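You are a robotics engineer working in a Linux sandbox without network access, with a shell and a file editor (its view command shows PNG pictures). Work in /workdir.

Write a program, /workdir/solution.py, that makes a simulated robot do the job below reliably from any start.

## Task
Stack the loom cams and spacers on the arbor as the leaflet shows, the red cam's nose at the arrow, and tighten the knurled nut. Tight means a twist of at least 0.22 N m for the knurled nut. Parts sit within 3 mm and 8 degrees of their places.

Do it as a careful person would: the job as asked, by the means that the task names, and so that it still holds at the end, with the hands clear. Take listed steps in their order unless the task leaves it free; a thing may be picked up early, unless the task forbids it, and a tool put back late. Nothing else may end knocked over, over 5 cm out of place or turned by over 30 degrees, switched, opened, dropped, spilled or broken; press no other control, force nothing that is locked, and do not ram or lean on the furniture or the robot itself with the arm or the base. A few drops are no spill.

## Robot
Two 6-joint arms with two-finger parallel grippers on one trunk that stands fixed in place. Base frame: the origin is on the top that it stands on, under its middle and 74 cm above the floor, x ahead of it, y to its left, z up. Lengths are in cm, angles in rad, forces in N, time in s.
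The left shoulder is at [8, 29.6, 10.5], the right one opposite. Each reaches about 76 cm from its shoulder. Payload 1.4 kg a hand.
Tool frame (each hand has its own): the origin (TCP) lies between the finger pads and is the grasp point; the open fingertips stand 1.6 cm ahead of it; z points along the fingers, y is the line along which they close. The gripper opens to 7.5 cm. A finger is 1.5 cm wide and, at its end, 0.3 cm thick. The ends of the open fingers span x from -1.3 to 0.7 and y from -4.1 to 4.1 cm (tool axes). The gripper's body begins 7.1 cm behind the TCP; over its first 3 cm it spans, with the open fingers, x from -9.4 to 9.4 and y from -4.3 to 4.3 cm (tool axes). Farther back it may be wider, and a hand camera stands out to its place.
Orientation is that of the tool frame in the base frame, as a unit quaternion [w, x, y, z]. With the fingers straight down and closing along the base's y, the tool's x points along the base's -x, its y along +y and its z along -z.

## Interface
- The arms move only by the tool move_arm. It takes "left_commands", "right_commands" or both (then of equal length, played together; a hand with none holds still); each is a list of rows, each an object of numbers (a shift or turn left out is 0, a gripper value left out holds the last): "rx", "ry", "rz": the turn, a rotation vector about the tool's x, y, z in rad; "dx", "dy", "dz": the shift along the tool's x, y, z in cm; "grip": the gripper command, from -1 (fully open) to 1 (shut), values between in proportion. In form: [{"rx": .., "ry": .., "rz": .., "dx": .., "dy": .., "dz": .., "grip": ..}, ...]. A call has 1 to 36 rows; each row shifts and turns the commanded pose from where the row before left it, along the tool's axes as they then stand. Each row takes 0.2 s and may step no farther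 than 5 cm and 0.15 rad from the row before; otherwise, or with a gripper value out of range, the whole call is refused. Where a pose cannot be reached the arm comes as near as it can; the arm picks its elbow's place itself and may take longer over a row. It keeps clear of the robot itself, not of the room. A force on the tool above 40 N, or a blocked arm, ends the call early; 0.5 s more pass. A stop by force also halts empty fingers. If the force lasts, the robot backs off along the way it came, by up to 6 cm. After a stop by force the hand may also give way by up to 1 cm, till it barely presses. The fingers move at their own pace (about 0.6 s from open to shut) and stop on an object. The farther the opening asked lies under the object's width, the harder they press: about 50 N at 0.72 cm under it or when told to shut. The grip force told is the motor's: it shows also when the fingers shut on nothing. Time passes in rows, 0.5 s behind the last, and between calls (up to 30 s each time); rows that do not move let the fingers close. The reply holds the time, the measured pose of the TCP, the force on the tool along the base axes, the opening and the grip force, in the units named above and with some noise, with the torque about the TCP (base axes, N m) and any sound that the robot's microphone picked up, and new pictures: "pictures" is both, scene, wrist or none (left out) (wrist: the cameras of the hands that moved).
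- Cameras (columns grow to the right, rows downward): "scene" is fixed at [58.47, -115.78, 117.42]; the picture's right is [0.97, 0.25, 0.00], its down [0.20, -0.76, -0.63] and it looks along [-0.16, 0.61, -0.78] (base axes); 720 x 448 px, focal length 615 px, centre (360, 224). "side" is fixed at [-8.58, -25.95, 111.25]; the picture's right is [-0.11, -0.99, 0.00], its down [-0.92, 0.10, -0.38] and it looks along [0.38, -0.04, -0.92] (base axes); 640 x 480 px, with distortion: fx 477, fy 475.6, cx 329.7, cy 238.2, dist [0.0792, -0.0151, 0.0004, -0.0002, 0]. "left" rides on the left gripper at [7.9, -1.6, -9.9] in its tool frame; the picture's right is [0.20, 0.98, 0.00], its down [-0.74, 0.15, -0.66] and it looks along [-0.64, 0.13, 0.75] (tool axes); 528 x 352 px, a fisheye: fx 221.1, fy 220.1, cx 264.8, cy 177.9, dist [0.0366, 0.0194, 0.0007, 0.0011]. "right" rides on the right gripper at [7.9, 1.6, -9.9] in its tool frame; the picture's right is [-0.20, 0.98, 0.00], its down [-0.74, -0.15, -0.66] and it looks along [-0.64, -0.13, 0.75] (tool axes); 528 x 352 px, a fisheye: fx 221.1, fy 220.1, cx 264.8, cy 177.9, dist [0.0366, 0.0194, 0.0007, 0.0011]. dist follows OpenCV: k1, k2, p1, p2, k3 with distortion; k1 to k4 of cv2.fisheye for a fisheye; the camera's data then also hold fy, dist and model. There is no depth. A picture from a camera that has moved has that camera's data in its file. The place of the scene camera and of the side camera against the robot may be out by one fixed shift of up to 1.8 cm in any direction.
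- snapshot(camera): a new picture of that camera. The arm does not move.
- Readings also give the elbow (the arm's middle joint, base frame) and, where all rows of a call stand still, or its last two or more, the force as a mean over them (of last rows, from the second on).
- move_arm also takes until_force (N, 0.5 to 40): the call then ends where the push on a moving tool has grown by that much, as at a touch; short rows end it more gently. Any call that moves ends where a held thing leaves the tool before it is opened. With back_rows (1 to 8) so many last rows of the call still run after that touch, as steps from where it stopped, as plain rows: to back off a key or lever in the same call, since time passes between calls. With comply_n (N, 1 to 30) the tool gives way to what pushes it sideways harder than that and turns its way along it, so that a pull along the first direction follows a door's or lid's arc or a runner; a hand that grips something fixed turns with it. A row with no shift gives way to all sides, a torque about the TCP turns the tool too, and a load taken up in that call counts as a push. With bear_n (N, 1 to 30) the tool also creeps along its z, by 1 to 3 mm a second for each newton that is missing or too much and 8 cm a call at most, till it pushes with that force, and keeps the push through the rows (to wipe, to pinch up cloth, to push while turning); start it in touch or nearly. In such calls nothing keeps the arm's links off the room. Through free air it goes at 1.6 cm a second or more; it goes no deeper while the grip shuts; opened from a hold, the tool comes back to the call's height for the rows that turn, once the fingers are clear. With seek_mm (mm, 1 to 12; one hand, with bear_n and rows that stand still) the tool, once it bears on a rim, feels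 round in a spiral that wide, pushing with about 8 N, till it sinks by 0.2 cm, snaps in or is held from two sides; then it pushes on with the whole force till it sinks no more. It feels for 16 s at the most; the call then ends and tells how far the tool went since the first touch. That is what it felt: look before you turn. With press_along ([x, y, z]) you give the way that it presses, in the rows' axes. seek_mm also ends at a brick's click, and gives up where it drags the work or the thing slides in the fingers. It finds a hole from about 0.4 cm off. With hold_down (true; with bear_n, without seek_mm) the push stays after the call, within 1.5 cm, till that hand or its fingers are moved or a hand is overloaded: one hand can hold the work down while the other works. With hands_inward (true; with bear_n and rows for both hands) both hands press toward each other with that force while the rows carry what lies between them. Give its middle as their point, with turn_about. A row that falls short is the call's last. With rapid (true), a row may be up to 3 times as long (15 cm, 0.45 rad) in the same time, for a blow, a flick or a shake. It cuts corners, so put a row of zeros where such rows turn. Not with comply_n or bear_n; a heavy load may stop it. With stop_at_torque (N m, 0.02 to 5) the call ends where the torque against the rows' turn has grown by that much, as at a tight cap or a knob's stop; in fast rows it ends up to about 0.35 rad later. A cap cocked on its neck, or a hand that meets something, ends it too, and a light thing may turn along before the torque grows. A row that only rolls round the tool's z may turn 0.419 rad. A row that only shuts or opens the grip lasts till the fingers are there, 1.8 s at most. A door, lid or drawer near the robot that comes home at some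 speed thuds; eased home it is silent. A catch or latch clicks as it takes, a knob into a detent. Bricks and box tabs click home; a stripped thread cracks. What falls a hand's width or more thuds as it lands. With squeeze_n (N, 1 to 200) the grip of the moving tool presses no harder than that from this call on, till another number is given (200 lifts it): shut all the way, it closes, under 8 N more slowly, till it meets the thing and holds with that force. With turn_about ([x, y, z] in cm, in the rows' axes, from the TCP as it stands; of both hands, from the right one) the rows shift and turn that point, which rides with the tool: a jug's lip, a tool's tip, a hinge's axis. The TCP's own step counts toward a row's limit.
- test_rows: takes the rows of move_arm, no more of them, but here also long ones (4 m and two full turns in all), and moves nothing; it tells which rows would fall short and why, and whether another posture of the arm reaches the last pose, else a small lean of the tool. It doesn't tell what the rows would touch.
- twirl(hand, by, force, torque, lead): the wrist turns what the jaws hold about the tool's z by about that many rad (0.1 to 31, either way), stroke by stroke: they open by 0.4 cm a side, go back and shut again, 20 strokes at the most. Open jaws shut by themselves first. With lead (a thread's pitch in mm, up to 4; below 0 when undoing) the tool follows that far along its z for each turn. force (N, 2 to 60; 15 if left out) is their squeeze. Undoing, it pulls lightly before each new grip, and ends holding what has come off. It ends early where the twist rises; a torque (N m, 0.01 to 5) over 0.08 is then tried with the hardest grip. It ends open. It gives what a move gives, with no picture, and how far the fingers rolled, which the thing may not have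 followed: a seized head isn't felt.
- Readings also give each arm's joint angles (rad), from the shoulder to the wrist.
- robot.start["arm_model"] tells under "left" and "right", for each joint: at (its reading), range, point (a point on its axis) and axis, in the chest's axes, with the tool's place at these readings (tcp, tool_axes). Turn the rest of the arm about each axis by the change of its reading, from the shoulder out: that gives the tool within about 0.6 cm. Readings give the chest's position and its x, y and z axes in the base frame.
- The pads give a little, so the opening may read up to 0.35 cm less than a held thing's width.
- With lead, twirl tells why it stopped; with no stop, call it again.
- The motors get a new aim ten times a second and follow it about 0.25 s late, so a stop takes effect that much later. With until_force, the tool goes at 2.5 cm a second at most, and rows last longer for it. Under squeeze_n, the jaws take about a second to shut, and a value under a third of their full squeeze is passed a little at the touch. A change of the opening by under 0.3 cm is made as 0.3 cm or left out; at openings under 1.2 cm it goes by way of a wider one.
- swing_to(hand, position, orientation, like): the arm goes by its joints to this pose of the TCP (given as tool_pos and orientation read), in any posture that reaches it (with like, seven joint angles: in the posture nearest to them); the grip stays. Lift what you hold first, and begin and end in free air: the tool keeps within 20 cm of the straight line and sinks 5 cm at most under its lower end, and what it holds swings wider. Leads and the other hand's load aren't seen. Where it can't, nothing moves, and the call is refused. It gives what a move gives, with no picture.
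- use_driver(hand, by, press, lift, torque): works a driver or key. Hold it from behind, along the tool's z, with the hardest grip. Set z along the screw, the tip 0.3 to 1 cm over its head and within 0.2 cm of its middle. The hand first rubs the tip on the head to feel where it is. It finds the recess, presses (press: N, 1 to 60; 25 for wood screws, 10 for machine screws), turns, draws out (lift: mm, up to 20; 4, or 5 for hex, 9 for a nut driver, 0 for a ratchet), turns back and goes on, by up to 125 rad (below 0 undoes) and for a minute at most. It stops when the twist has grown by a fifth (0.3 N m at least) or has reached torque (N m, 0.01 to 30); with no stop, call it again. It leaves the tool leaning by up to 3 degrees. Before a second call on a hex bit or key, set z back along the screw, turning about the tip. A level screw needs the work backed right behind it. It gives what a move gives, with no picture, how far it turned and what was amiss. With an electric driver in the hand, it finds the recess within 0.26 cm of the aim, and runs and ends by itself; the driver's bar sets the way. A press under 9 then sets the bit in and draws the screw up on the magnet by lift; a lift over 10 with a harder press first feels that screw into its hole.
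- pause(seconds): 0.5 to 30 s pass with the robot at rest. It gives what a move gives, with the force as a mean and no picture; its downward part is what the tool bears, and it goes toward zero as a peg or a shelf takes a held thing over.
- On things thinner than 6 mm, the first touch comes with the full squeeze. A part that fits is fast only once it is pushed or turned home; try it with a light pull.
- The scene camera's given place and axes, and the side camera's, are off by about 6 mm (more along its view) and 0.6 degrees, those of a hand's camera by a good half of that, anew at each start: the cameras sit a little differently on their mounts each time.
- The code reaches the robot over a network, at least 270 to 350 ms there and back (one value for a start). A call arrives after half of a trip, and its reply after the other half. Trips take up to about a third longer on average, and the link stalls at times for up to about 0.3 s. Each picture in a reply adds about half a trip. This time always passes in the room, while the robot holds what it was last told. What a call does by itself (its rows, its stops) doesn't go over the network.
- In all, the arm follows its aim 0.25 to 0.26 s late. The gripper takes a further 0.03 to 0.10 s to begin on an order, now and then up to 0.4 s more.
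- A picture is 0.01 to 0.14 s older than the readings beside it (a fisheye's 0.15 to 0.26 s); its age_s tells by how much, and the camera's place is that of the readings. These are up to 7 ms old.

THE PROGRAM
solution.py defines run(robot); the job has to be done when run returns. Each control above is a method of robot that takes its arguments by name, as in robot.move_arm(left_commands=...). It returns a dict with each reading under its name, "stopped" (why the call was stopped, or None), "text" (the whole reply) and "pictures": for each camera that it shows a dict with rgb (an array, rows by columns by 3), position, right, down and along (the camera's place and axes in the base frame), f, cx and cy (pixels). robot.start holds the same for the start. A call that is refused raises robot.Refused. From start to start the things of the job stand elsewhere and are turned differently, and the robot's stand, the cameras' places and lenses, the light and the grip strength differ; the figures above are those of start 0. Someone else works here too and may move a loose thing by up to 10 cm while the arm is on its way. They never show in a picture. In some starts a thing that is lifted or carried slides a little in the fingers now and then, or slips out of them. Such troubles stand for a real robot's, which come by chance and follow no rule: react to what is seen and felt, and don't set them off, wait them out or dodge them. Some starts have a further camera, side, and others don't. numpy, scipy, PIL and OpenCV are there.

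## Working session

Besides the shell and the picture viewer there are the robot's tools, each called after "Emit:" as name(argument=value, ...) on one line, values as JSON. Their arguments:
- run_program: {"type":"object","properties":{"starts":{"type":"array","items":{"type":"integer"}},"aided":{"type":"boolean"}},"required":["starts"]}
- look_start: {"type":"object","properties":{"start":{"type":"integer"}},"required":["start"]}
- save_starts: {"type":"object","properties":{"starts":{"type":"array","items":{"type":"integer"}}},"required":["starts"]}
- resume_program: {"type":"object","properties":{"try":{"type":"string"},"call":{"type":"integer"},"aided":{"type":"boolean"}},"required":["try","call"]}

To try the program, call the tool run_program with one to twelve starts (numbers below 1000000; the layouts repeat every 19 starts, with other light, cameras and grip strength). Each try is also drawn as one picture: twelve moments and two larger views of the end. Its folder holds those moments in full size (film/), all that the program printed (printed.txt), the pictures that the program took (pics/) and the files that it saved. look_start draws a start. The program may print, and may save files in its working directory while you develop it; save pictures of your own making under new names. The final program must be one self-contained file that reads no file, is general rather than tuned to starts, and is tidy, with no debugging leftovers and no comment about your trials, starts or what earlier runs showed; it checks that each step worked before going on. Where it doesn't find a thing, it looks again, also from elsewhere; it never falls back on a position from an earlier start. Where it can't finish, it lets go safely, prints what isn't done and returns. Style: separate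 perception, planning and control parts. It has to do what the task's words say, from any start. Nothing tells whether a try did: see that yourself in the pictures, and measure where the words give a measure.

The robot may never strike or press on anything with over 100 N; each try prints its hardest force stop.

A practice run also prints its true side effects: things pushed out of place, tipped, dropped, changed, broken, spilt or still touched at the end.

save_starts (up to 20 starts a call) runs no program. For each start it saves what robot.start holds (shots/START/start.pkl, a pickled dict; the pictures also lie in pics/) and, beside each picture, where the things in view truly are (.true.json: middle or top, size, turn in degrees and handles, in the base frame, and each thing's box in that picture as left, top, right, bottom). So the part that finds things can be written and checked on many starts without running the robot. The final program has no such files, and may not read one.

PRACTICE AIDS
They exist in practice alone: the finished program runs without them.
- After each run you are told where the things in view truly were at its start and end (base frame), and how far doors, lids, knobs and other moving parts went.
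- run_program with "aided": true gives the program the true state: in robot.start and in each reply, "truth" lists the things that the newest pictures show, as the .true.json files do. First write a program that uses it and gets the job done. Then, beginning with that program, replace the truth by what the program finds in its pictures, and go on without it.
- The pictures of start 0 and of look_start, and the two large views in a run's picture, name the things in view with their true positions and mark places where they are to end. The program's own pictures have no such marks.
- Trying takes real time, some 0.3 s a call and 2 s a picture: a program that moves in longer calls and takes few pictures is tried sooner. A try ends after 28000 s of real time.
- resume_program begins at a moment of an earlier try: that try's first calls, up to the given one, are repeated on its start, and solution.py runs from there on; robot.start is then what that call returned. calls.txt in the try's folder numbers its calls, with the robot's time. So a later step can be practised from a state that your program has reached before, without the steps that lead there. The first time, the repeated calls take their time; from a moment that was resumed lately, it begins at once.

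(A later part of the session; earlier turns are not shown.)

View /workdir/v/ends.png

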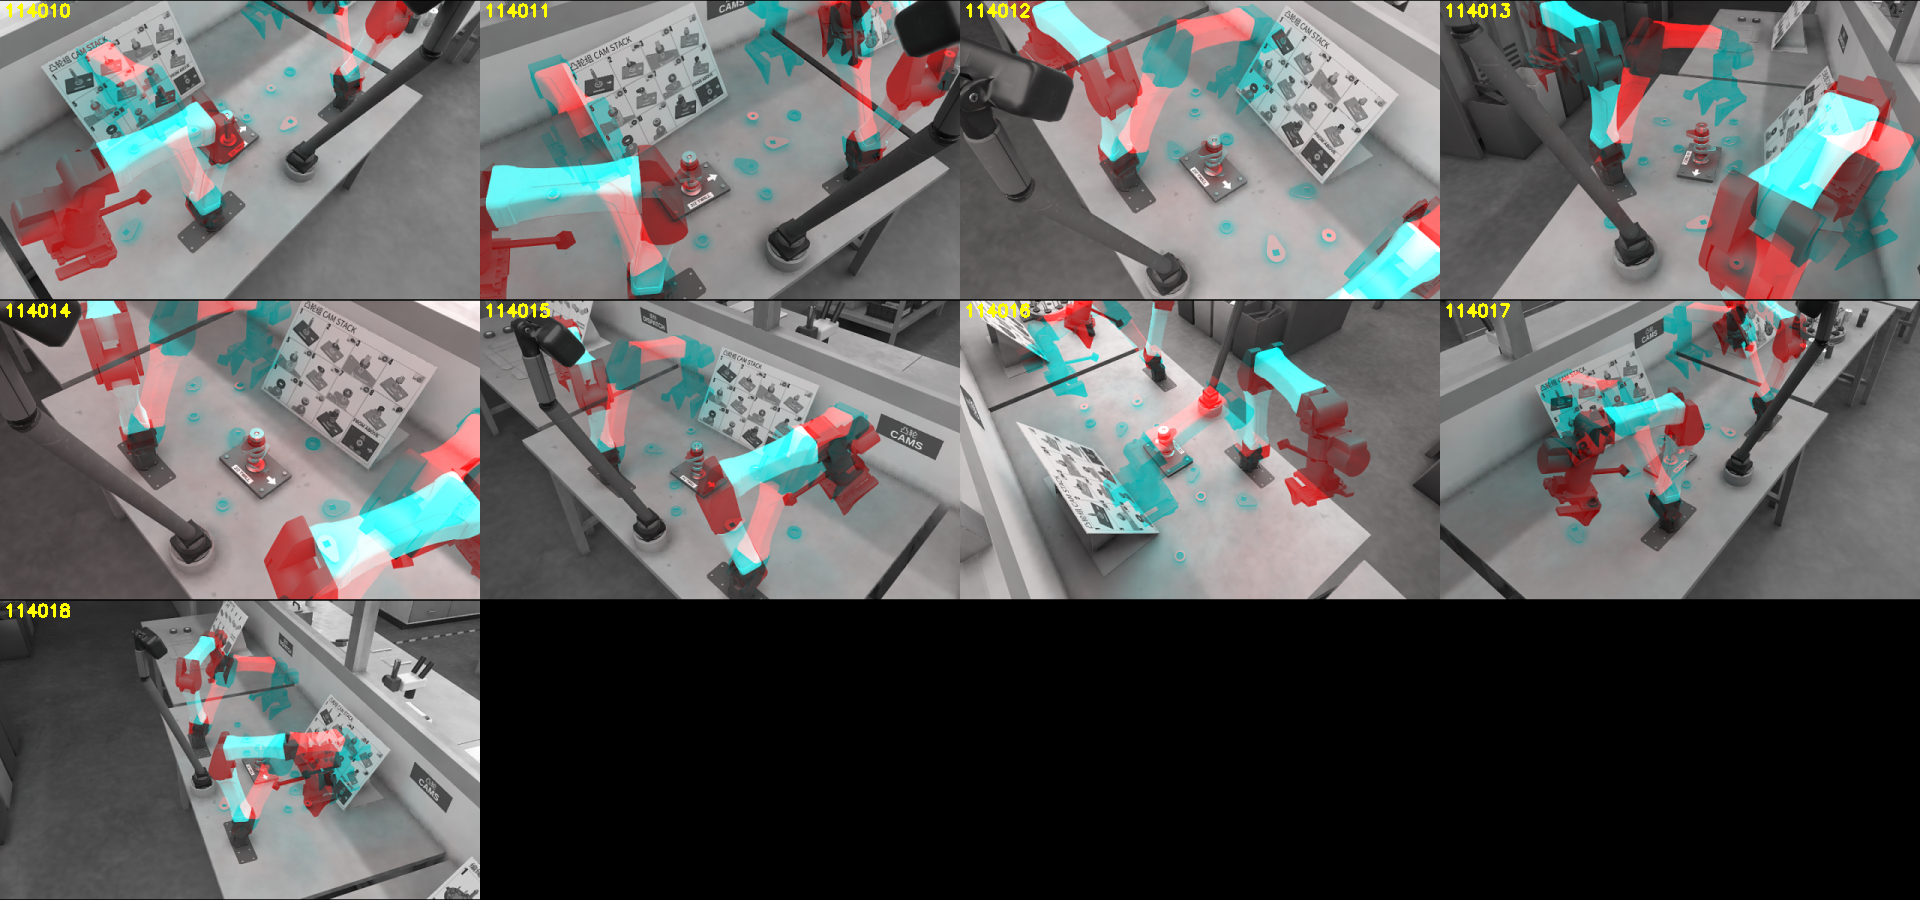

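View /workdir/runs/048_start114015/film.png

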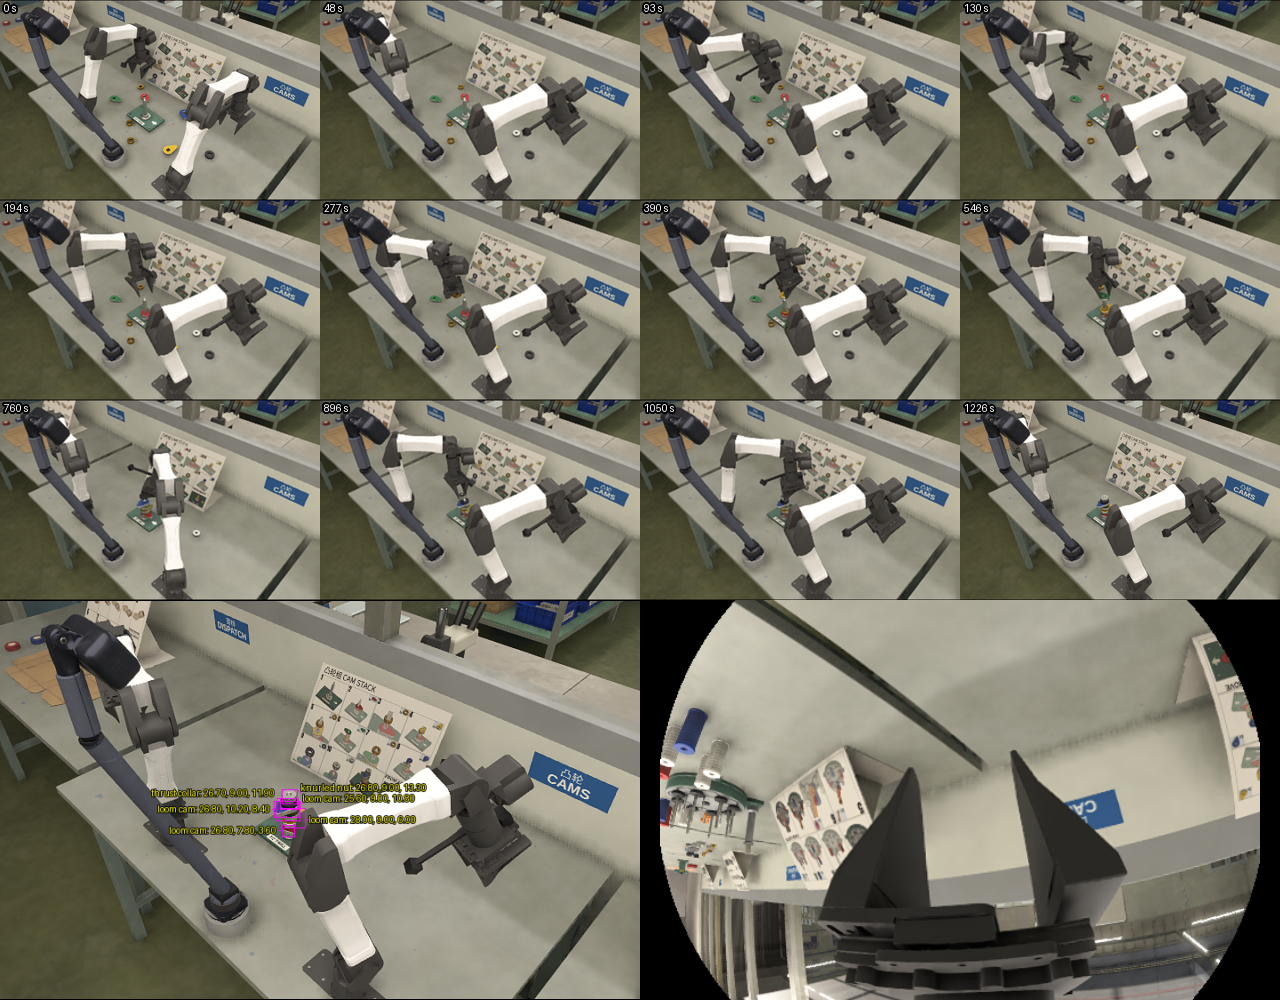

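```bash
cd /workdir && sed -n 420,900p solution.py
```

```text
OUTLINES = {kind: part_outline(kind) for kind in (*KINDS, UPTURNED_NUT)}
PLATE_OUTLINE, ARBOR_OUTLINE, FINGER_OUTLINE = plate_outline(), arbor_outline(), finger_outline()


def fit_part(view, kind, guess, doubt, reach, start=None):
    """Fits a part's outline.  The metal parts mirror what is round them, so in the end any edge counts for them."""
    fit = fit_outline(view, OUTLINES[kind], guess, doubt, reach, start)
    return fit if kind.is_cam else fit_outline(view, OUTLINES[kind].colourless(), guess, doubt, 3, fit.pose)


class TopView:
    """A square of a level plane, cut from a picture and seen from straight above."""

    def __init__(self, view, centre, half_size, z, cell):
        self.cell, steps = cell, np.arange(-half_size, half_size, cell)
        self.points = np.stack(np.meshgrid(centre[0] + steps, centre[1] + steps, [z]), -1)[:, :, 0]
        image = np.where(view.frames(self.points)[..., None], view.colours(self.points), np.float32(1))
        self.hue, saturation, value = cv2.split(cv2.cvtColor(image, cv2.COLOR_RGB2HSV))
        self.saturation, self.brightness = saturation * value / (value + 0.06), image.mean(2)

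    def tinted(self, hue, tolerance, saturation):
        """How far each cell has this hue, from 0 to 1."""
        off = abs((self.hue - hue + 180) % 360 - 180)
        return np.clip((tolerance - off) / 6, 0, 1) * np.clip(1.6 * self.saturation / saturation - 0.6, 0, 1)

    def mean_over(self, values, figure, without=None):
        """The mean of the values over a convex figure set down at each cell, leaving out a figure within it."""
        half = int(abs(figure[:, :2]).max() / self.cell) + 2
        kernel = np.zeros((2 * half + 1,) * 2, np.uint8)
        for corners, ink in ((figure, 255), (without, 0)):
            if corners is not None:
                cv2.fillConvexPoly(kernel, np.int32(np.round(16 * (corners[:, :2] / self.cell + half))), ink, shift=4)
        return cv2.filter2D(values, -1, np.float32(kernel) / kernel.sum())

    def ring(self, values, inner, outer):
        return self.mean_over(values, arc(outer), arc(inner) if inner else None)

    def peaks(self, scores, least, apart):
        """The cells of the local maxima, highest first."""
        tops = np.argwhere((scores >= maximum_filter(scores, int(2 * apart / self.cell) + 1)) & (scores > least))
        return sorted(map(tuple, tops), key=lambda cell: -scores[cell])


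def find_plate(view):
    """The best fit of the base plate's outline at the places that are coloured and shaped like it, or None."""
    top = TopView(view, (20, 0), 60, PLATE_TOP, 0.5)
    teal = top.tinted(158, 28, 0.3)
    face = rectangle(-PLATE_HALF[0], PLATE_HALF[0], -PLATE_HALF[1], PLATE_HALF[1])
    yaws = np.arange(0, np.pi, 6 * DEG)
    scores = np.array([top.mean_over(teal, face @ spin.T) - top.mean_over(teal, 1.4 * face @ spin.T, face @ spin.T)
                       for spin in turn(2, yaws)])
    doubt = doubts(1.5, 1.5, 1.0, 0.06, 0.06, 0.15) if view.on_hand else doubts(1.5, 1.5, 1e-3, 1e-4, 1e-4, 0.15)
    fits = []
    for cell in top.peaks(scores.max(0), 0.15, 4)[:3]:
        point, yaw = top.points[cell], yaws[scores[:, cell[0], cell[1]].argmax()]
        fits += [fit_outline(view, PLATE_OUTLINE, flat_pose(*point[:2], yaw + half_turn), doubt,
                             1.2 * view.pixels_per_cm(point)) for half_turn in (0, np.pi)]
    return max(fits, key=lambda fit: fit.support * fit.in_sight ** 0.5, default=None)


# How dark the leaflet's print is, in squares of 2 cm.
LEAFLET_PRINT = np.array([list(row) for row in """
    011111111100000000000 101112000110001200000 001001000110001200011 056420032010320003200 276760344224542034420
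    002430123134444202310 200034000230003400032 001100041000110003100 104300243101430015310 344310234114430023410
    322144100221210122210 101011000100630265561 006500032006763387772 014400033016675387782 244311343111232232231
    """.split()], float)


def find_leaflet(view, guess, search):
    """The leaflet's pose within so many cm and rad of the guess, and how well its print matches there."""
    across, up = (grid.ravel() for grid in np.meshgrid(np.arange(-20, 21, 2.0), np.arange(29.4, 0, -2.0)))
    sheet = np.stack([across, up * np.sin(LEAFLET_LEAN) - LEAFLET_HALF[1], up * np.cos(LEAFLET_LEAN)], -1)
    darkness = -cv2.GaussianBlur(view.image.mean(2) ** (1 / view.GAMMA), (0, 0), 0.6 * view.pixels_per_cm(guess[:3, 3]))
    steps = np.array([2, 2, 4 * DEG])
    for _ in range(3):
        x, y, yaw = np.meshgrid(*[np.arange(-most, most + step / 2, step) for most, step in zip(search, steps)])
        poses = guess @ make_pose(turn(2, yaw.ravel()), np.c_[x.ravel(), y.ravel(), 0 * x.ravel()])
        points = transform(poses, sheet)
        seen = view.sees(points)
        pair = [np.where(seen, values - (values * seen).sum(1, keepdims=True) / (seen.sum(1, keepdims=True) + 1e-9), 0)
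                for values in (view.sample(view.project(points), darkness), LEAFLET_PRINT.ravel())]
        scores = (pair[0] * pair[1]).sum(1) / (length(pair[0]) * length(pair[1]) + 1e-9) * seen.mean(1) ** 0.4
        guess, search, steps = poses[scores.argmax()], steps, steps / 2
    return guess, scores.max()


@dataclass(eq=False)
class Part:
    """A loose part as a camera saw it, with a measure from 0 to 1 of how sure that is."""
    kind: Kind
    pose: np.ndarray
    certainty: float = 1.0
    seen_closely: bool = False

    @property
    def trust(self):
        return self.certainty * (2 if self.seen_closely else 1)

    @property
    def middle(self):
        return transform(self.pose, (0, 0, self.kind.height / 2))

    @property
    def askew(self):
        """Whether it leans on something or stands on its edge."""
        return tilt_of(self.pose) > 10 * DEG

    @property
    def stands(self):
        return tilt_of(self.pose) > 65 * DEG

    def best_seen_from(self):
        """The directions from which a camera tells it best: above, but before either face for a standing cam."""
        if self.stands and self.kind.is_cam:
            return 0.8 * UP + 0.6 * np.outer((1, -1), self.pose[:3, 2])
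        return [UP]

    def discs(self):
        """The middles of its round body and of a cam's nose."""
        half = self.kind.height / 2
        return transform(self.pose, [(0, 0, half), (NOSE_CENTRE * self.kind.is_cam, 0, half)])[:, :2]

    def overlaps(self, other):
        return length(self.discs()[:, None] - other.discs()).min() < 2.0


def best_fit(view, kind, guesses, doubt):
    """The best of a part's fits from several guesses."""
    return max((fit_part(view, kind, guess, doubt, 0.6 * view.pixels_per_cm(guess[:3, 3])) for guess in guesses),
               key=lambda fit: fit.support)


def doubt_of(kind, shift, height, tilt, yaw):
    """The covariance of a part's pose; a ring's yaw is left alone."""
    return doubts(shift, shift, height, tilt, tilt, yaw if kind.is_cam else 1e-3)


def leanings(kind, place, eye):
    """Poses of a part that leans with its rim on the table, its bore seen where it would be if it lay flat there."""
    ray = transform(place, (0, 0, kind.height)) - eye
    for lean, axis in itertools.product((22 * DEG, 40 * DEG), bearing(np.arange(0, 360, 45) * DEG)):
        z = place[2, 3] + kind.radius * np.sin(lean) + kind.height * np.cos(lean)
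        mouth = make_pose(place[:3, :3], eye + ray * (z - eye[2]) / ray[2])
        yield displaced(mouth, (0, 0, 0, *lean * axis)) @ flat_pose(0, 0, 0, -kind.height)


def fit_askew(view, kind, flat_fit, place, resting_height):
    """The given fit of a part that lies flat at this place, or a better one of it leaning on something.

    A lean on the plate's edge is likely, and any other has to be plain to see; a part cannot lie flat in the plate.
    """
    def merit(fit):
        if not Part(kind, fit.pose).askew:
            edge = transform(fit.pose, rim(kind, inset=0.4))
            return fit.support - 0.2 * (resting_height(edge) - edge[:, 2] > 0.7).any()
        edge = transform(fit.pose, rim(kind, inset=-0.3))
        under = resting_height(edge[edge[:, 2].argsort()])
        on_plate = (under[2 * len(under) // 3:] > under[0]).any()
        return (fit.support >= 0.75) * fit.support - 0.2 * (not on_plate)

    at_edge = np.ptp(resting_height(transform(place, rim(kind, inset=-1)))) != 0
    if flat_fit.support >= 0.75 and not at_edge:
        return flat_fit
    doubt = doubt_of(kind, 0.4, 0.3, 0.15, 0.3)
    fits = [best_fit(view, kind, [guess], doubt) for guess in leanings(kind, place, view.eye)]
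    best = max([flat_fit, *fits], key=merit)
    return best if Part(kind, best.pose).askew else flat_fit


def is_upturned(view, fit):
    """Whether the nut lies upside down, given its fit as an upright one."""
    return best_fit(view, UPTURNED_NUT, [fit.pose], doubt_of(NUT, 0.3, 0.3, 0.02, 0)).support > max(fit.support, 0.76)


CLOSE_RANGE = 30  # within it a hand's camera tells a part from what merely looks like one
SURE = 0.3  # the certainty from which a part is taken to be real
HUES = {RED: (-2, 22), YELLOW: (54, 24), GREEN: (137, 17), BLUE: (230, 22), SPACER: (38, 26)}


def likeness(top, kind):
    """How much the cells of a top view look like the middle of such a part."""
    if kind is NUT:
        face, bore = top.ring(top.brightness, 0.9, 1.4), top.ring(top.brightness, 0, 0.3)
        darkest = -maximum_filter(-cv2.blur(top.brightness, (3, 3)), footprint=ring_cells(0.9, 1.3, top.cell))
        return (darkest - bore) / face * np.clip(2 - top.ring(top.saturation, 0.7, 1.5) / 0.16, 0, 1)
    if kind is COLLAR:
        face, table = top.ring(top.brightness, 1.1, 2.1), top.ring(top.brightness, 2.7, 3.4)
        return (1 - face / table) * np.clip(2 - top.ring(top.saturation, 1.1, 2.1) / 0.2, 0, 1)
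    tinted = top.tinted(*HUES[kind], 0.5)
    return (top.ring(tinted, 1.15, kind.radius) - top.ring(tinted, kind.radius + 0.6, kind.radius + 1.2)
            - 0.3 * top.ring(tinted, 0, 0.6))


def ring_cells(inner, outer, cell):
    steps = np.arange(-int(outer / cell), int(outer / cell) + 1) * cell
    return (np.hypot(*np.meshgrid(steps, steps)) >= inner) & (np.hypot(*np.meshgrid(steps, steps)) <= outer)


def nose_direction(top, kind, cell):
    yaws = np.arange(0, 2 * np.pi, 10 * DEG)
    nose = cv2.blur(top.tinted(*HUES[kind], 0.5), (int(1.6 / top.cell) | 1,) * 2)
    around = NOSE_CENTRE / top.cell * bearing(yaws)[:, :2] + cell[::-1]
    columns, rows = np.int32(np.round(around)).clip(0, len(nose) - 1).T
    return yaws[nose[rows, columns].argmax()]


def on_edge(kind, lowest):
    """The pose of a part that stands on its rim at its own bearing lowest, with its top facing along x."""
    return make_pose(turn(1, 90 * DEG) @ turn(2, -lowest), (-kind.height / 2, 0, kind.radius))


def find_standing_rings(view, top, kind, resting_height):
    """Round parts that stand on their edges: lone oblong patches of brass, black or knurl, seen from close by."""
    grey = np.clip(2 - top.saturation / 0.2, 0, 1)
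    if kind is NUT:
        light = view.image.mean(2) ** (1 / view.GAMMA) + 0.1
        ripple = cv2.blur(abs(cv2.blur(light, (2, 2)) / cv2.blur(light, (6, 6)) - 1), (3, 3))
        marks = grey * np.minimum(view.sample(view.project(top.points), ripple) / 0.06, 1)
    elif kind is COLLAR:
        marks = grey * np.clip((0.5 - top.brightness) / 0.2, 0, 1)
    else:
        marks = top.tinted(*HUES[kind], 0.5)
    bare = ~maximum_filter(resting_height(top.points) != 0, 9)

    def mean_marks(*figures):
        """Seen from the bare table, the marks on the plate and the leaflet do not count."""
        return np.where(bare, top.mean_over(marks * bare, *figures), top.mean_over(marks, *figures))

    scores = top.ring(marks, 0, min(kind.height, 1.2)) - 2 * mean_marks(arc(kind.radius + 1.6), arc(kind.radius + 0.8))
    spins = turn(2, np.arange(0, 180, 10) * DEG)
    filled = np.array([mean_marks(rectangle(-0.6, 0.6, -2.2, 2.2) @ spin.T) for spin in spins])
    for cell, place in places_of(view, top, top.peaks(scores, 0.5, 2.5), kind.radius, resting_height):
        ray, spin = view.eye - place[:3, 3], spins[filled[:, cell[0], cell[1]].argmax()]
        if length(ray) < CLOSE_RANGE:
            pose = place @ make_pose(spin, (0, 0, 0)) @ on_edge(kind, 90 * DEG)
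            yield Part(kind, pose, SURE + (scores[cell] - 0.66) / 2, ray[2] > 0.88 * length(ray))


def find_standing_cams(view, top, kind, resting_height, doubt):
    """Cams that stand on a flank: patches of their colour that fit their outline as it is seen from aside."""
    stats, middles = cv2.connectedComponentsWithStats(np.uint8(top.tinted(*HUES[kind], 0.5) > 0.5))[2:]
    areas = stats[:, cv2.CC_STAT_AREA] * top.cell ** 2
    cells = [(int(row), int(column)) for column, row in middles[(areas > 4) & (areas < 70)]]
    for _, place in places_of(view, top, cells, 2.0, resting_height):
        ray, fits = view.eye - place[:3, 3], []
        for flank, aside in itertools.product((FLANK, -FLANK), np.arange(-66, 67, 22) * DEG):
            stance = on_edge(kind, flank)
            stance = shifted(stance, -transform(stance, (1.0, 0, kind.height)) * (1, 1, 0))
            guess = place @ flat_pose(0, 0, np.arctan2(ray[1], ray[0]) + aside)
            fit = fit_outline(view, OUTLINES[kind].moved(stance), guess, doubt, 0.6 * view.pixels_per_cm(guess[:3, 3]))
            fits.append(replace(fit, pose=fit.pose @ stance))
        fit = max(fits, key=lambda fit: fit.support)
        if fit.support > 0.8 and fit.pose[:3, 2] @ ray > 0.25 * length(ray):
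            yield Part(kind, fit.pose, fit.support * fit.in_sight ** 0.5, view.on_hand and length(ray) < CLOSE_RANGE)


def places_of(view, top, cells, height, resting_height):
    """Those cells that may show a part's point at this height, each with the place on the bench under that point."""
    for cell in cells:
        ray, z = top.points[cell] - view.eye, resting_height(top.points[cell])
        middle = view.eye + ray * (z + height - view.eye[2]) / ray[2]
        if not np.isnan(z) and -ray[2] > 0.3 * length(ray) and view.sees(middle[None])[0]:
            yield cell, flat_pose(*middle[:2], 0, z)


def find_parts(view, centre, half_size, resting_height, fallen=None):
    """The loose parts in a square of the table.

    resting_height gives NaN for places where no part can lie.  Parts of the fallen kind may lie any way up.
    """
    top, found = TopView(view, centre, half_size, 1.2, 0.2), []
    for kind in KINDS:
        scores = likeness(top, kind)
        doubt = doubt_of(kind, 0.6, 0.45, 0.02, 0.3) if view.on_hand else doubt_of(kind, 0.6, 1e-3, 1e-4, 0.3)
        places = places_of(view, top, top.peaks(scores, 0.15, 1.5), kind.height, resting_height)
        for cell, place in itertools.islice(places, 6):
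            guess = place @ flat_pose(0, 0, nose_direction(top, kind, cell) if kind.is_cam else 0)
            close = view.on_hand and length(place[:3, 3] - view.eye) < CLOSE_RANGE
            seen_as = kind
            if close:
                fit = best_fit(view, kind, [guess], doubt)
                if kind is fallen is NUT and is_upturned(view, fit):
                    seen_as, fit = UPTURNED_NUT, best_fit(view, UPTURNED_NUT, [guess], doubt)
                if kind is fallen:
                    fit = fit_askew(view, seen_as, fit, guess, resting_height)
            else:
                fit = fit_outline(view, OUTLINES[kind], guess, doubt, 0.6 * view.pixels_per_cm(place[:3, 3]))
            found.append(Part(seen_as, fit.pose, min(scores[cell], 1) * fit.support * fit.in_sight ** 0.5, close))
        if kind is fallen and kind.is_cam:
            found += find_standing_cams(view, top, kind, resting_height, doubt)
    found.sort(key=lambda part: -part.certainty * (1.5 if part.kind.is_cam else 1))
    if fallen in (SPACER, COLLAR, NUT) and view.on_hand:
        found += find_standing_rings(view, top, fallen, resting_height)
    kept = []
    for part in found:
        if part.certainty > 0.2 and not any(part.overlaps(other) for other in kept):
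            kept.append(part)
    return kept

# ======================================================================================================================
# PLANNING
# ======================================================================================================================

class Kinematics:
    """Closed-form model of one arm.

    Its six angles are: the arm's bearing, the upper arm's lean, the bend of the elbow, the bend of the wrist, the
    wrist's side lean and the tool's roll.  They differ from the joint readings only by sign and offset.
    """
    JOINTS = [0, 1, 3, 4, 5, 6]

    def __init__(self, start, hand):
        model, chest = start["arm_model"][hand], np.array(start["chest position"])
        points, axes = np.array(model["point"])[self.JOINTS] + chest, np.array(model["axis"])[self.JOINTS]
        tool = make_pose(Rotation.from_matrix(np.array(model["tool_axes"]).T).as_matrix(), model["tcp"] + chest)
        wrist = points[5] + axes[5] * ((points[4] - points[5]) @ axes[5])
        self.side = 1 if hand == "left" else -1
        self.base = np.r_[points[0, :2], points[1, 2]]
        self.shoulder_offset = length(points[1] - self.base)
        self.links = length(np.diff([points[1], points[2], points[3], wrist], axis=0))
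        self.wrist_in_tool = transform(inverse(tool), wrist)
        reference = self.angles(tool)
        self.signs = np.sign((self.jacobian(reference)[3:].T * axes).sum(1))
        self.offsets = reference - self.signs * np.array(model["at"])[self.JOINTS]
        self.limits = np.sort(self.offsets + self.signs * np.array(model["range"])[self.JOINTS].T, axis=0)
        self.limits[int(self.side < 0), 0] = -1.9 * self.side  # farther inward the arm would meet the trunk

    def from_readings(self, readings):
        return self.offsets + self.signs * np.array(readings)[self.JOINTS]

    def skeleton(self, angles):
        """Shoulder, elbow, wrist bend and wrist centre, and the tool's pose."""
        angles = np.asarray(angles, float)
        out, leans = bearing(angles[..., :1]), np.cumsum(angles[..., 1:4], -1)[..., None]
        links = self.links[:, None] * (np.sin(leans) * out + np.cos(leans) * (0, 0, 1))
        points = self.base + np.cumsum(np.concatenate([self.shoulder_offset * out, links], -2), -2)
        wrist = turn(0, angles[..., 4]) @ turn(2, angles[..., 5])
        rotation = turn(2, angles[..., 0]) @ turn(1, leans[..., 2, 0]) @ wrist
        return points, make_pose(rotation, points[..., 3, :] - rotation @ self.wrist_in_tool)

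    def tool(self, angles):
        return self.skeleton(angles)[1]

    def angles(self, tool):
        """The elbow-up angles for tool poses; NaN where the arm is too short."""
        wrist = tool[..., :3, :3] @ self.wrist_in_tool + tool[..., :3, 3] - self.base
        azimuth = np.arctan2(wrist[..., 1], wrist[..., 0])
        local = turn(2, -azimuth) @ tool[..., :3, :3]
        lean = np.arctan2(local[..., 0, 2], local[..., 2, 2]) % (2 * np.pi)
        upper, fore, hand = self.links
        out = length(wrist[..., :2]) - self.shoulder_offset - hand * np.sin(lean)
        up = wrist[..., 2] - hand * np.cos(lean)
        with np.errstate(invalid="ignore"):
            elbow = np.arccos((out ** 2 + up ** 2 - upper ** 2 - fore ** 2) / (2 * upper * fore))
        shoulder = np.arctan2(out, up) - np.arctan2(fore * np.sin(elbow), upper + fore * np.cos(elbow))
        return np.stack([azimuth, shoulder, elbow, lean - shoulder - elbow, -np.arcsin(local[..., 1, 2]),
                         np.arctan2(local[..., 1, 0], local[..., 1, 1])], -1)

    def jacobian(self, angles):
        """The tool's twist (rows) for a change of each angle (columns)."""
        angles = np.asarray(angles, float)[..., None, :]
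        return np.swapaxes(twist_between(self.tool(angles), self.tool(angles + 1e-4 * np.eye(6))), -1, -2) / 1e-4

    def leeway(self, angles):
        """How far the nearest joint is from its end; negative out of reach."""
        room = np.minimum(angles - self.limits[0], self.limits[1] - angles)
        room[..., 2] = np.minimum(room[..., 2], (angles[..., 2] - 0.12) / 2)
        return np.nan_to_num(room, nan=-1.0).min(-1)


class ArmModel:
    """One arm as it really stands, for given readings of its angles: its calibration and the room that it takes."""
    # Spheres round the hand, as x, y, z and radius in the tool's frame; a finger's y follows from the opening.
    FINGER = np.array([(0.35, 1.3, 0.3), (-0.3, 1.2, 0.3), (0.3, 0.3, 0.45), (-0.9, 0.2, 0.45), (0.2, -1.4, 0.7),
                       (-0.8, -1.4, 0.7), (-1.8, -1.5, 0.7), (0.1, -3.6, 1.1), (-1.5, -3.6, 1.1), (-3.0, -3.7, 1.1),
                       (-0.3, -6.2, 1.6), (-3, -6.4, 1.6), (-5.6, -7.2, 1.6), (-8, -7.2, 1.6)])
    PALM = np.array([(x, y, -8.6, 1.6) for x in (-7.9, -4.6, -1.3) for y in (-3, 0, 3)]
                    + [(-4.5, 0, -12, 3.2), (-4.5, 0, -16, 3.6)])
    CAMERA = np.array([(8.5, -1.7, -10.6, 1.8), (5.5, -1.3, -11.7, 0.9), (3, -0.9, -12.5, 0.9),
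                       (0.5, -0.5, -13.3, 0.9)])
    FOOT_BOX = prism(rectangle(-4.1, 4.1, -10.9, 10.9), 7)  # the robot keeps its hands out of this box round each foot
    MIDDLE = np.array([0, 0.3, 1.5, 1.3, 0, 0])  # a usual posture, from which the joints' errors of gain are counted

    def __init__(self, start, hand):
        self.hand, self.nominal = hand, Kinematics(start, hand)
        self.mount = inverse(read_pose(start, hand)) @ View.told_pose(start["pictures"][hand])
        self.errors = np.zeros((4, 6))  # each joint's lasting offset, passing offset and gain, and the tool's twist
        own, other = (self.nominal.base * (1, side, 0) for side in (1, -1))
        self.foot = Solid(prism(arc(4.2, pieces=16), 7) + own)
        self.barred = [Solid(self.FOOT_BOX + own), Solid(self.FOOT_BOX + other),
                       Solid(prism(arc(8.4, pieces=16), 13) + other)]
        self.setbacks = []  # angles at which the work went wrong, to be shunned

    def true_angles(self, angles, errors):
        return angles + errors[..., 0, :] + errors[..., 1, :] + errors[..., 2, :] * (angles - self.MIDDLE)

    def tool(self, angles, errors=None):
        errors = self.errors if errors is None else errors
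        return self.nominal.tool(self.true_angles(angles, errors)) @ displaced(np.eye(4), errors[..., 3, :])

    def angles(self, tool):
        lasting, passing, gain, twist = self.errors
        true = self.nominal.angles(tool @ inverse(displaced(np.eye(4), twist)))
        return self.MIDDLE + (true - lasting - passing - self.MIDDLE) / (1 + gain)

    def hand_spheres(self, opening):
        x, z, radius = self.FINGER.T
        fingers = [np.c_[x, side * (opening / 2 + 0.9 * radius), z, radius] for side in (1, -1)]
        return np.vstack(fingers + [self.body_spheres()])

    def body_spheres(self):
        return np.vstack([self.PALM, self.CAMERA * (1, self.nominal.side, 1, 1)])

    def joints(self, angles):
        """Shoulder, elbow, wrist bend, wrist centre, and the motor that stands out from the wrist."""
        points = self.nominal.skeleton(self.true_angles(angles, self.errors))[0]
        outward = np.cross(points[..., 3, :] - points[..., 2, :], bearing(angles[..., 0] + np.pi / 2))
        return np.concatenate([points, points[..., 3:, :] + 0.62 * outward[..., None, :]], -2)

    def solids(self, angles, opening):
        """The arm as an obstacle for the other one, and as the cameras see it."""
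        shoulder, elbow, bend, _, motor = self.joints(angles)
        finger = np.array([(-0.6, 0, 1.3), (0.7, 0, 1.6), (0.7, 0.3, 1.6), (-0.6, 0.3, 1.3),
                           (-5.6, 0, -6), (1.3, 0, -6), (1.3, 2, -5.6), (-5.6, 2, -6)]) + (0, opening / 2, 0)
        palm, drive = prism(rectangle(-9.6, 0.6, -5.5, 5.5, -10.2), 3.9), rod((-4.4, 0, -11), (-4.4, 0, -17), 3.4)
        camera = rod((-1, 0, -13.6), (8.2, -1.7 * self.nominal.side, -10.6), 1.6)
        hand = [transform(self.tool(angles), piece) for piece in (finger, finger * (1, -1, 1), palm, drive, camera)]
        links = [rod(shoulder, elbow, 4.3), rod(elbow, bend, 5.5), rod(bend, motor, 4.2)]
        return [self.foot] + [Solid(corners) for corners in links + hand]

    def clearance(self, angles, spheres, obstacles):
        """For rows of angles: how near (up to 5 cm) the arm and the spheres on its tool come to obstacles or to it."""
        joints = self.joints(angles)
        shoulder, elbow = joints[:, :1], joints[:, 1:2]
        on_tool = transform(self.tool(angles), spheres[:, :3])
        along = np.clip(((on_tool - shoulder) * (elbow - shoulder)).sum(-1) / self.nominal.links[0] ** 2, 0, 1)
        own = np.min([length(on_tool - shoulder - along[..., None] * (elbow - shoulder)) - 4.5]
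                     + [solid.distance(on_tool) for solid in self.barred], 0)
        nearest = np.minimum((own - spheres[:, 3]).min(1), 5)
        on_arm = [joints[:, link] + share * (joints[:, link + 1] - joints[:, link])
                  for link in (0, 1) for share in (0.4, 0.6, 0.8, 1)]
        centres = np.concatenate([on_tool, np.stack(on_arm + [joints[:, 4]], 1)], 1)
        radii = np.r_[spheres[:, 3], [4.5] * 8, 3.8]
        low, high = (centres - radii[:, None]).min(1) - 5, (centres + radii[:, None]).max(1) + 5
        for solid in obstacles:
            near = ((low < solid.high) & (high > solid.low)).all(1)
            nearest[near] = np.minimum(nearest[near], (solid.distance(centres[near]) - radii).min(1))
        return nearest

    def setback_costs(self, angles):
        return sum(4 * np.exp(-(length((angles - setback) * JOINT_SWEEP) / 12) ** 2) for setback in self.setbacks)


class Calibration:
    """A Kalman filter for the plate's place and the errors of both arms, fed by the hands' pictures of the plate."""
    ARM_SPREADS = np.array([np.array([1.0, 1.5, 1.5, 2.3, 1.8, 1.8]) * DEG, [0.2 * DEG] * 6, [0.012] * 6,
                            [0.3, 0.3, 0.3, 0.01, 0.01, 0.01]])

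    def __init__(self, world, models):
        self.world, self.models, self.last_angles = world, models, {}
        self.covariance = doubts(1.5, 1.5, 1.5 * DEG, *np.tile(self.ARM_SPREADS.ravel(), 2))

    @staticmethod
    def states(model):
        return 3 + 24 * HANDS.index(model.hand) + np.arange(24)

    def forget(self, model, angles):
        """The passing offsets fade as the arm moves."""
        way = length((angles - self.last_angles.get(model.hand, angles)) * JOINT_SWEEP)
        kept, passing = 0.8 * np.exp(-way / 15), self.states(model)[6:12]
        self.last_angles[model.hand] = angles
        model.errors[1] *= kept
        self.covariance[passing] *= kept
        self.covariance[:, passing] *= kept
        self.covariance[passing, passing] += (1 - kept ** 2) * self.ARM_SPREADS[1] ** 2

    def slopes(self, model, angles):
        """How the plate would seem to move, as a twist in its own axes, for a change of each state."""
        plate, nudged = self.world.plate, model.errors + 1e-4 * np.eye(24).reshape(24, 4, 6)
        seeming = inverse(plate) @ model.tool(angles) @ inverse(model.tool(angles, nudged)) @ plate
        slopes = np.zeros((6, len(self.covariance)))
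```

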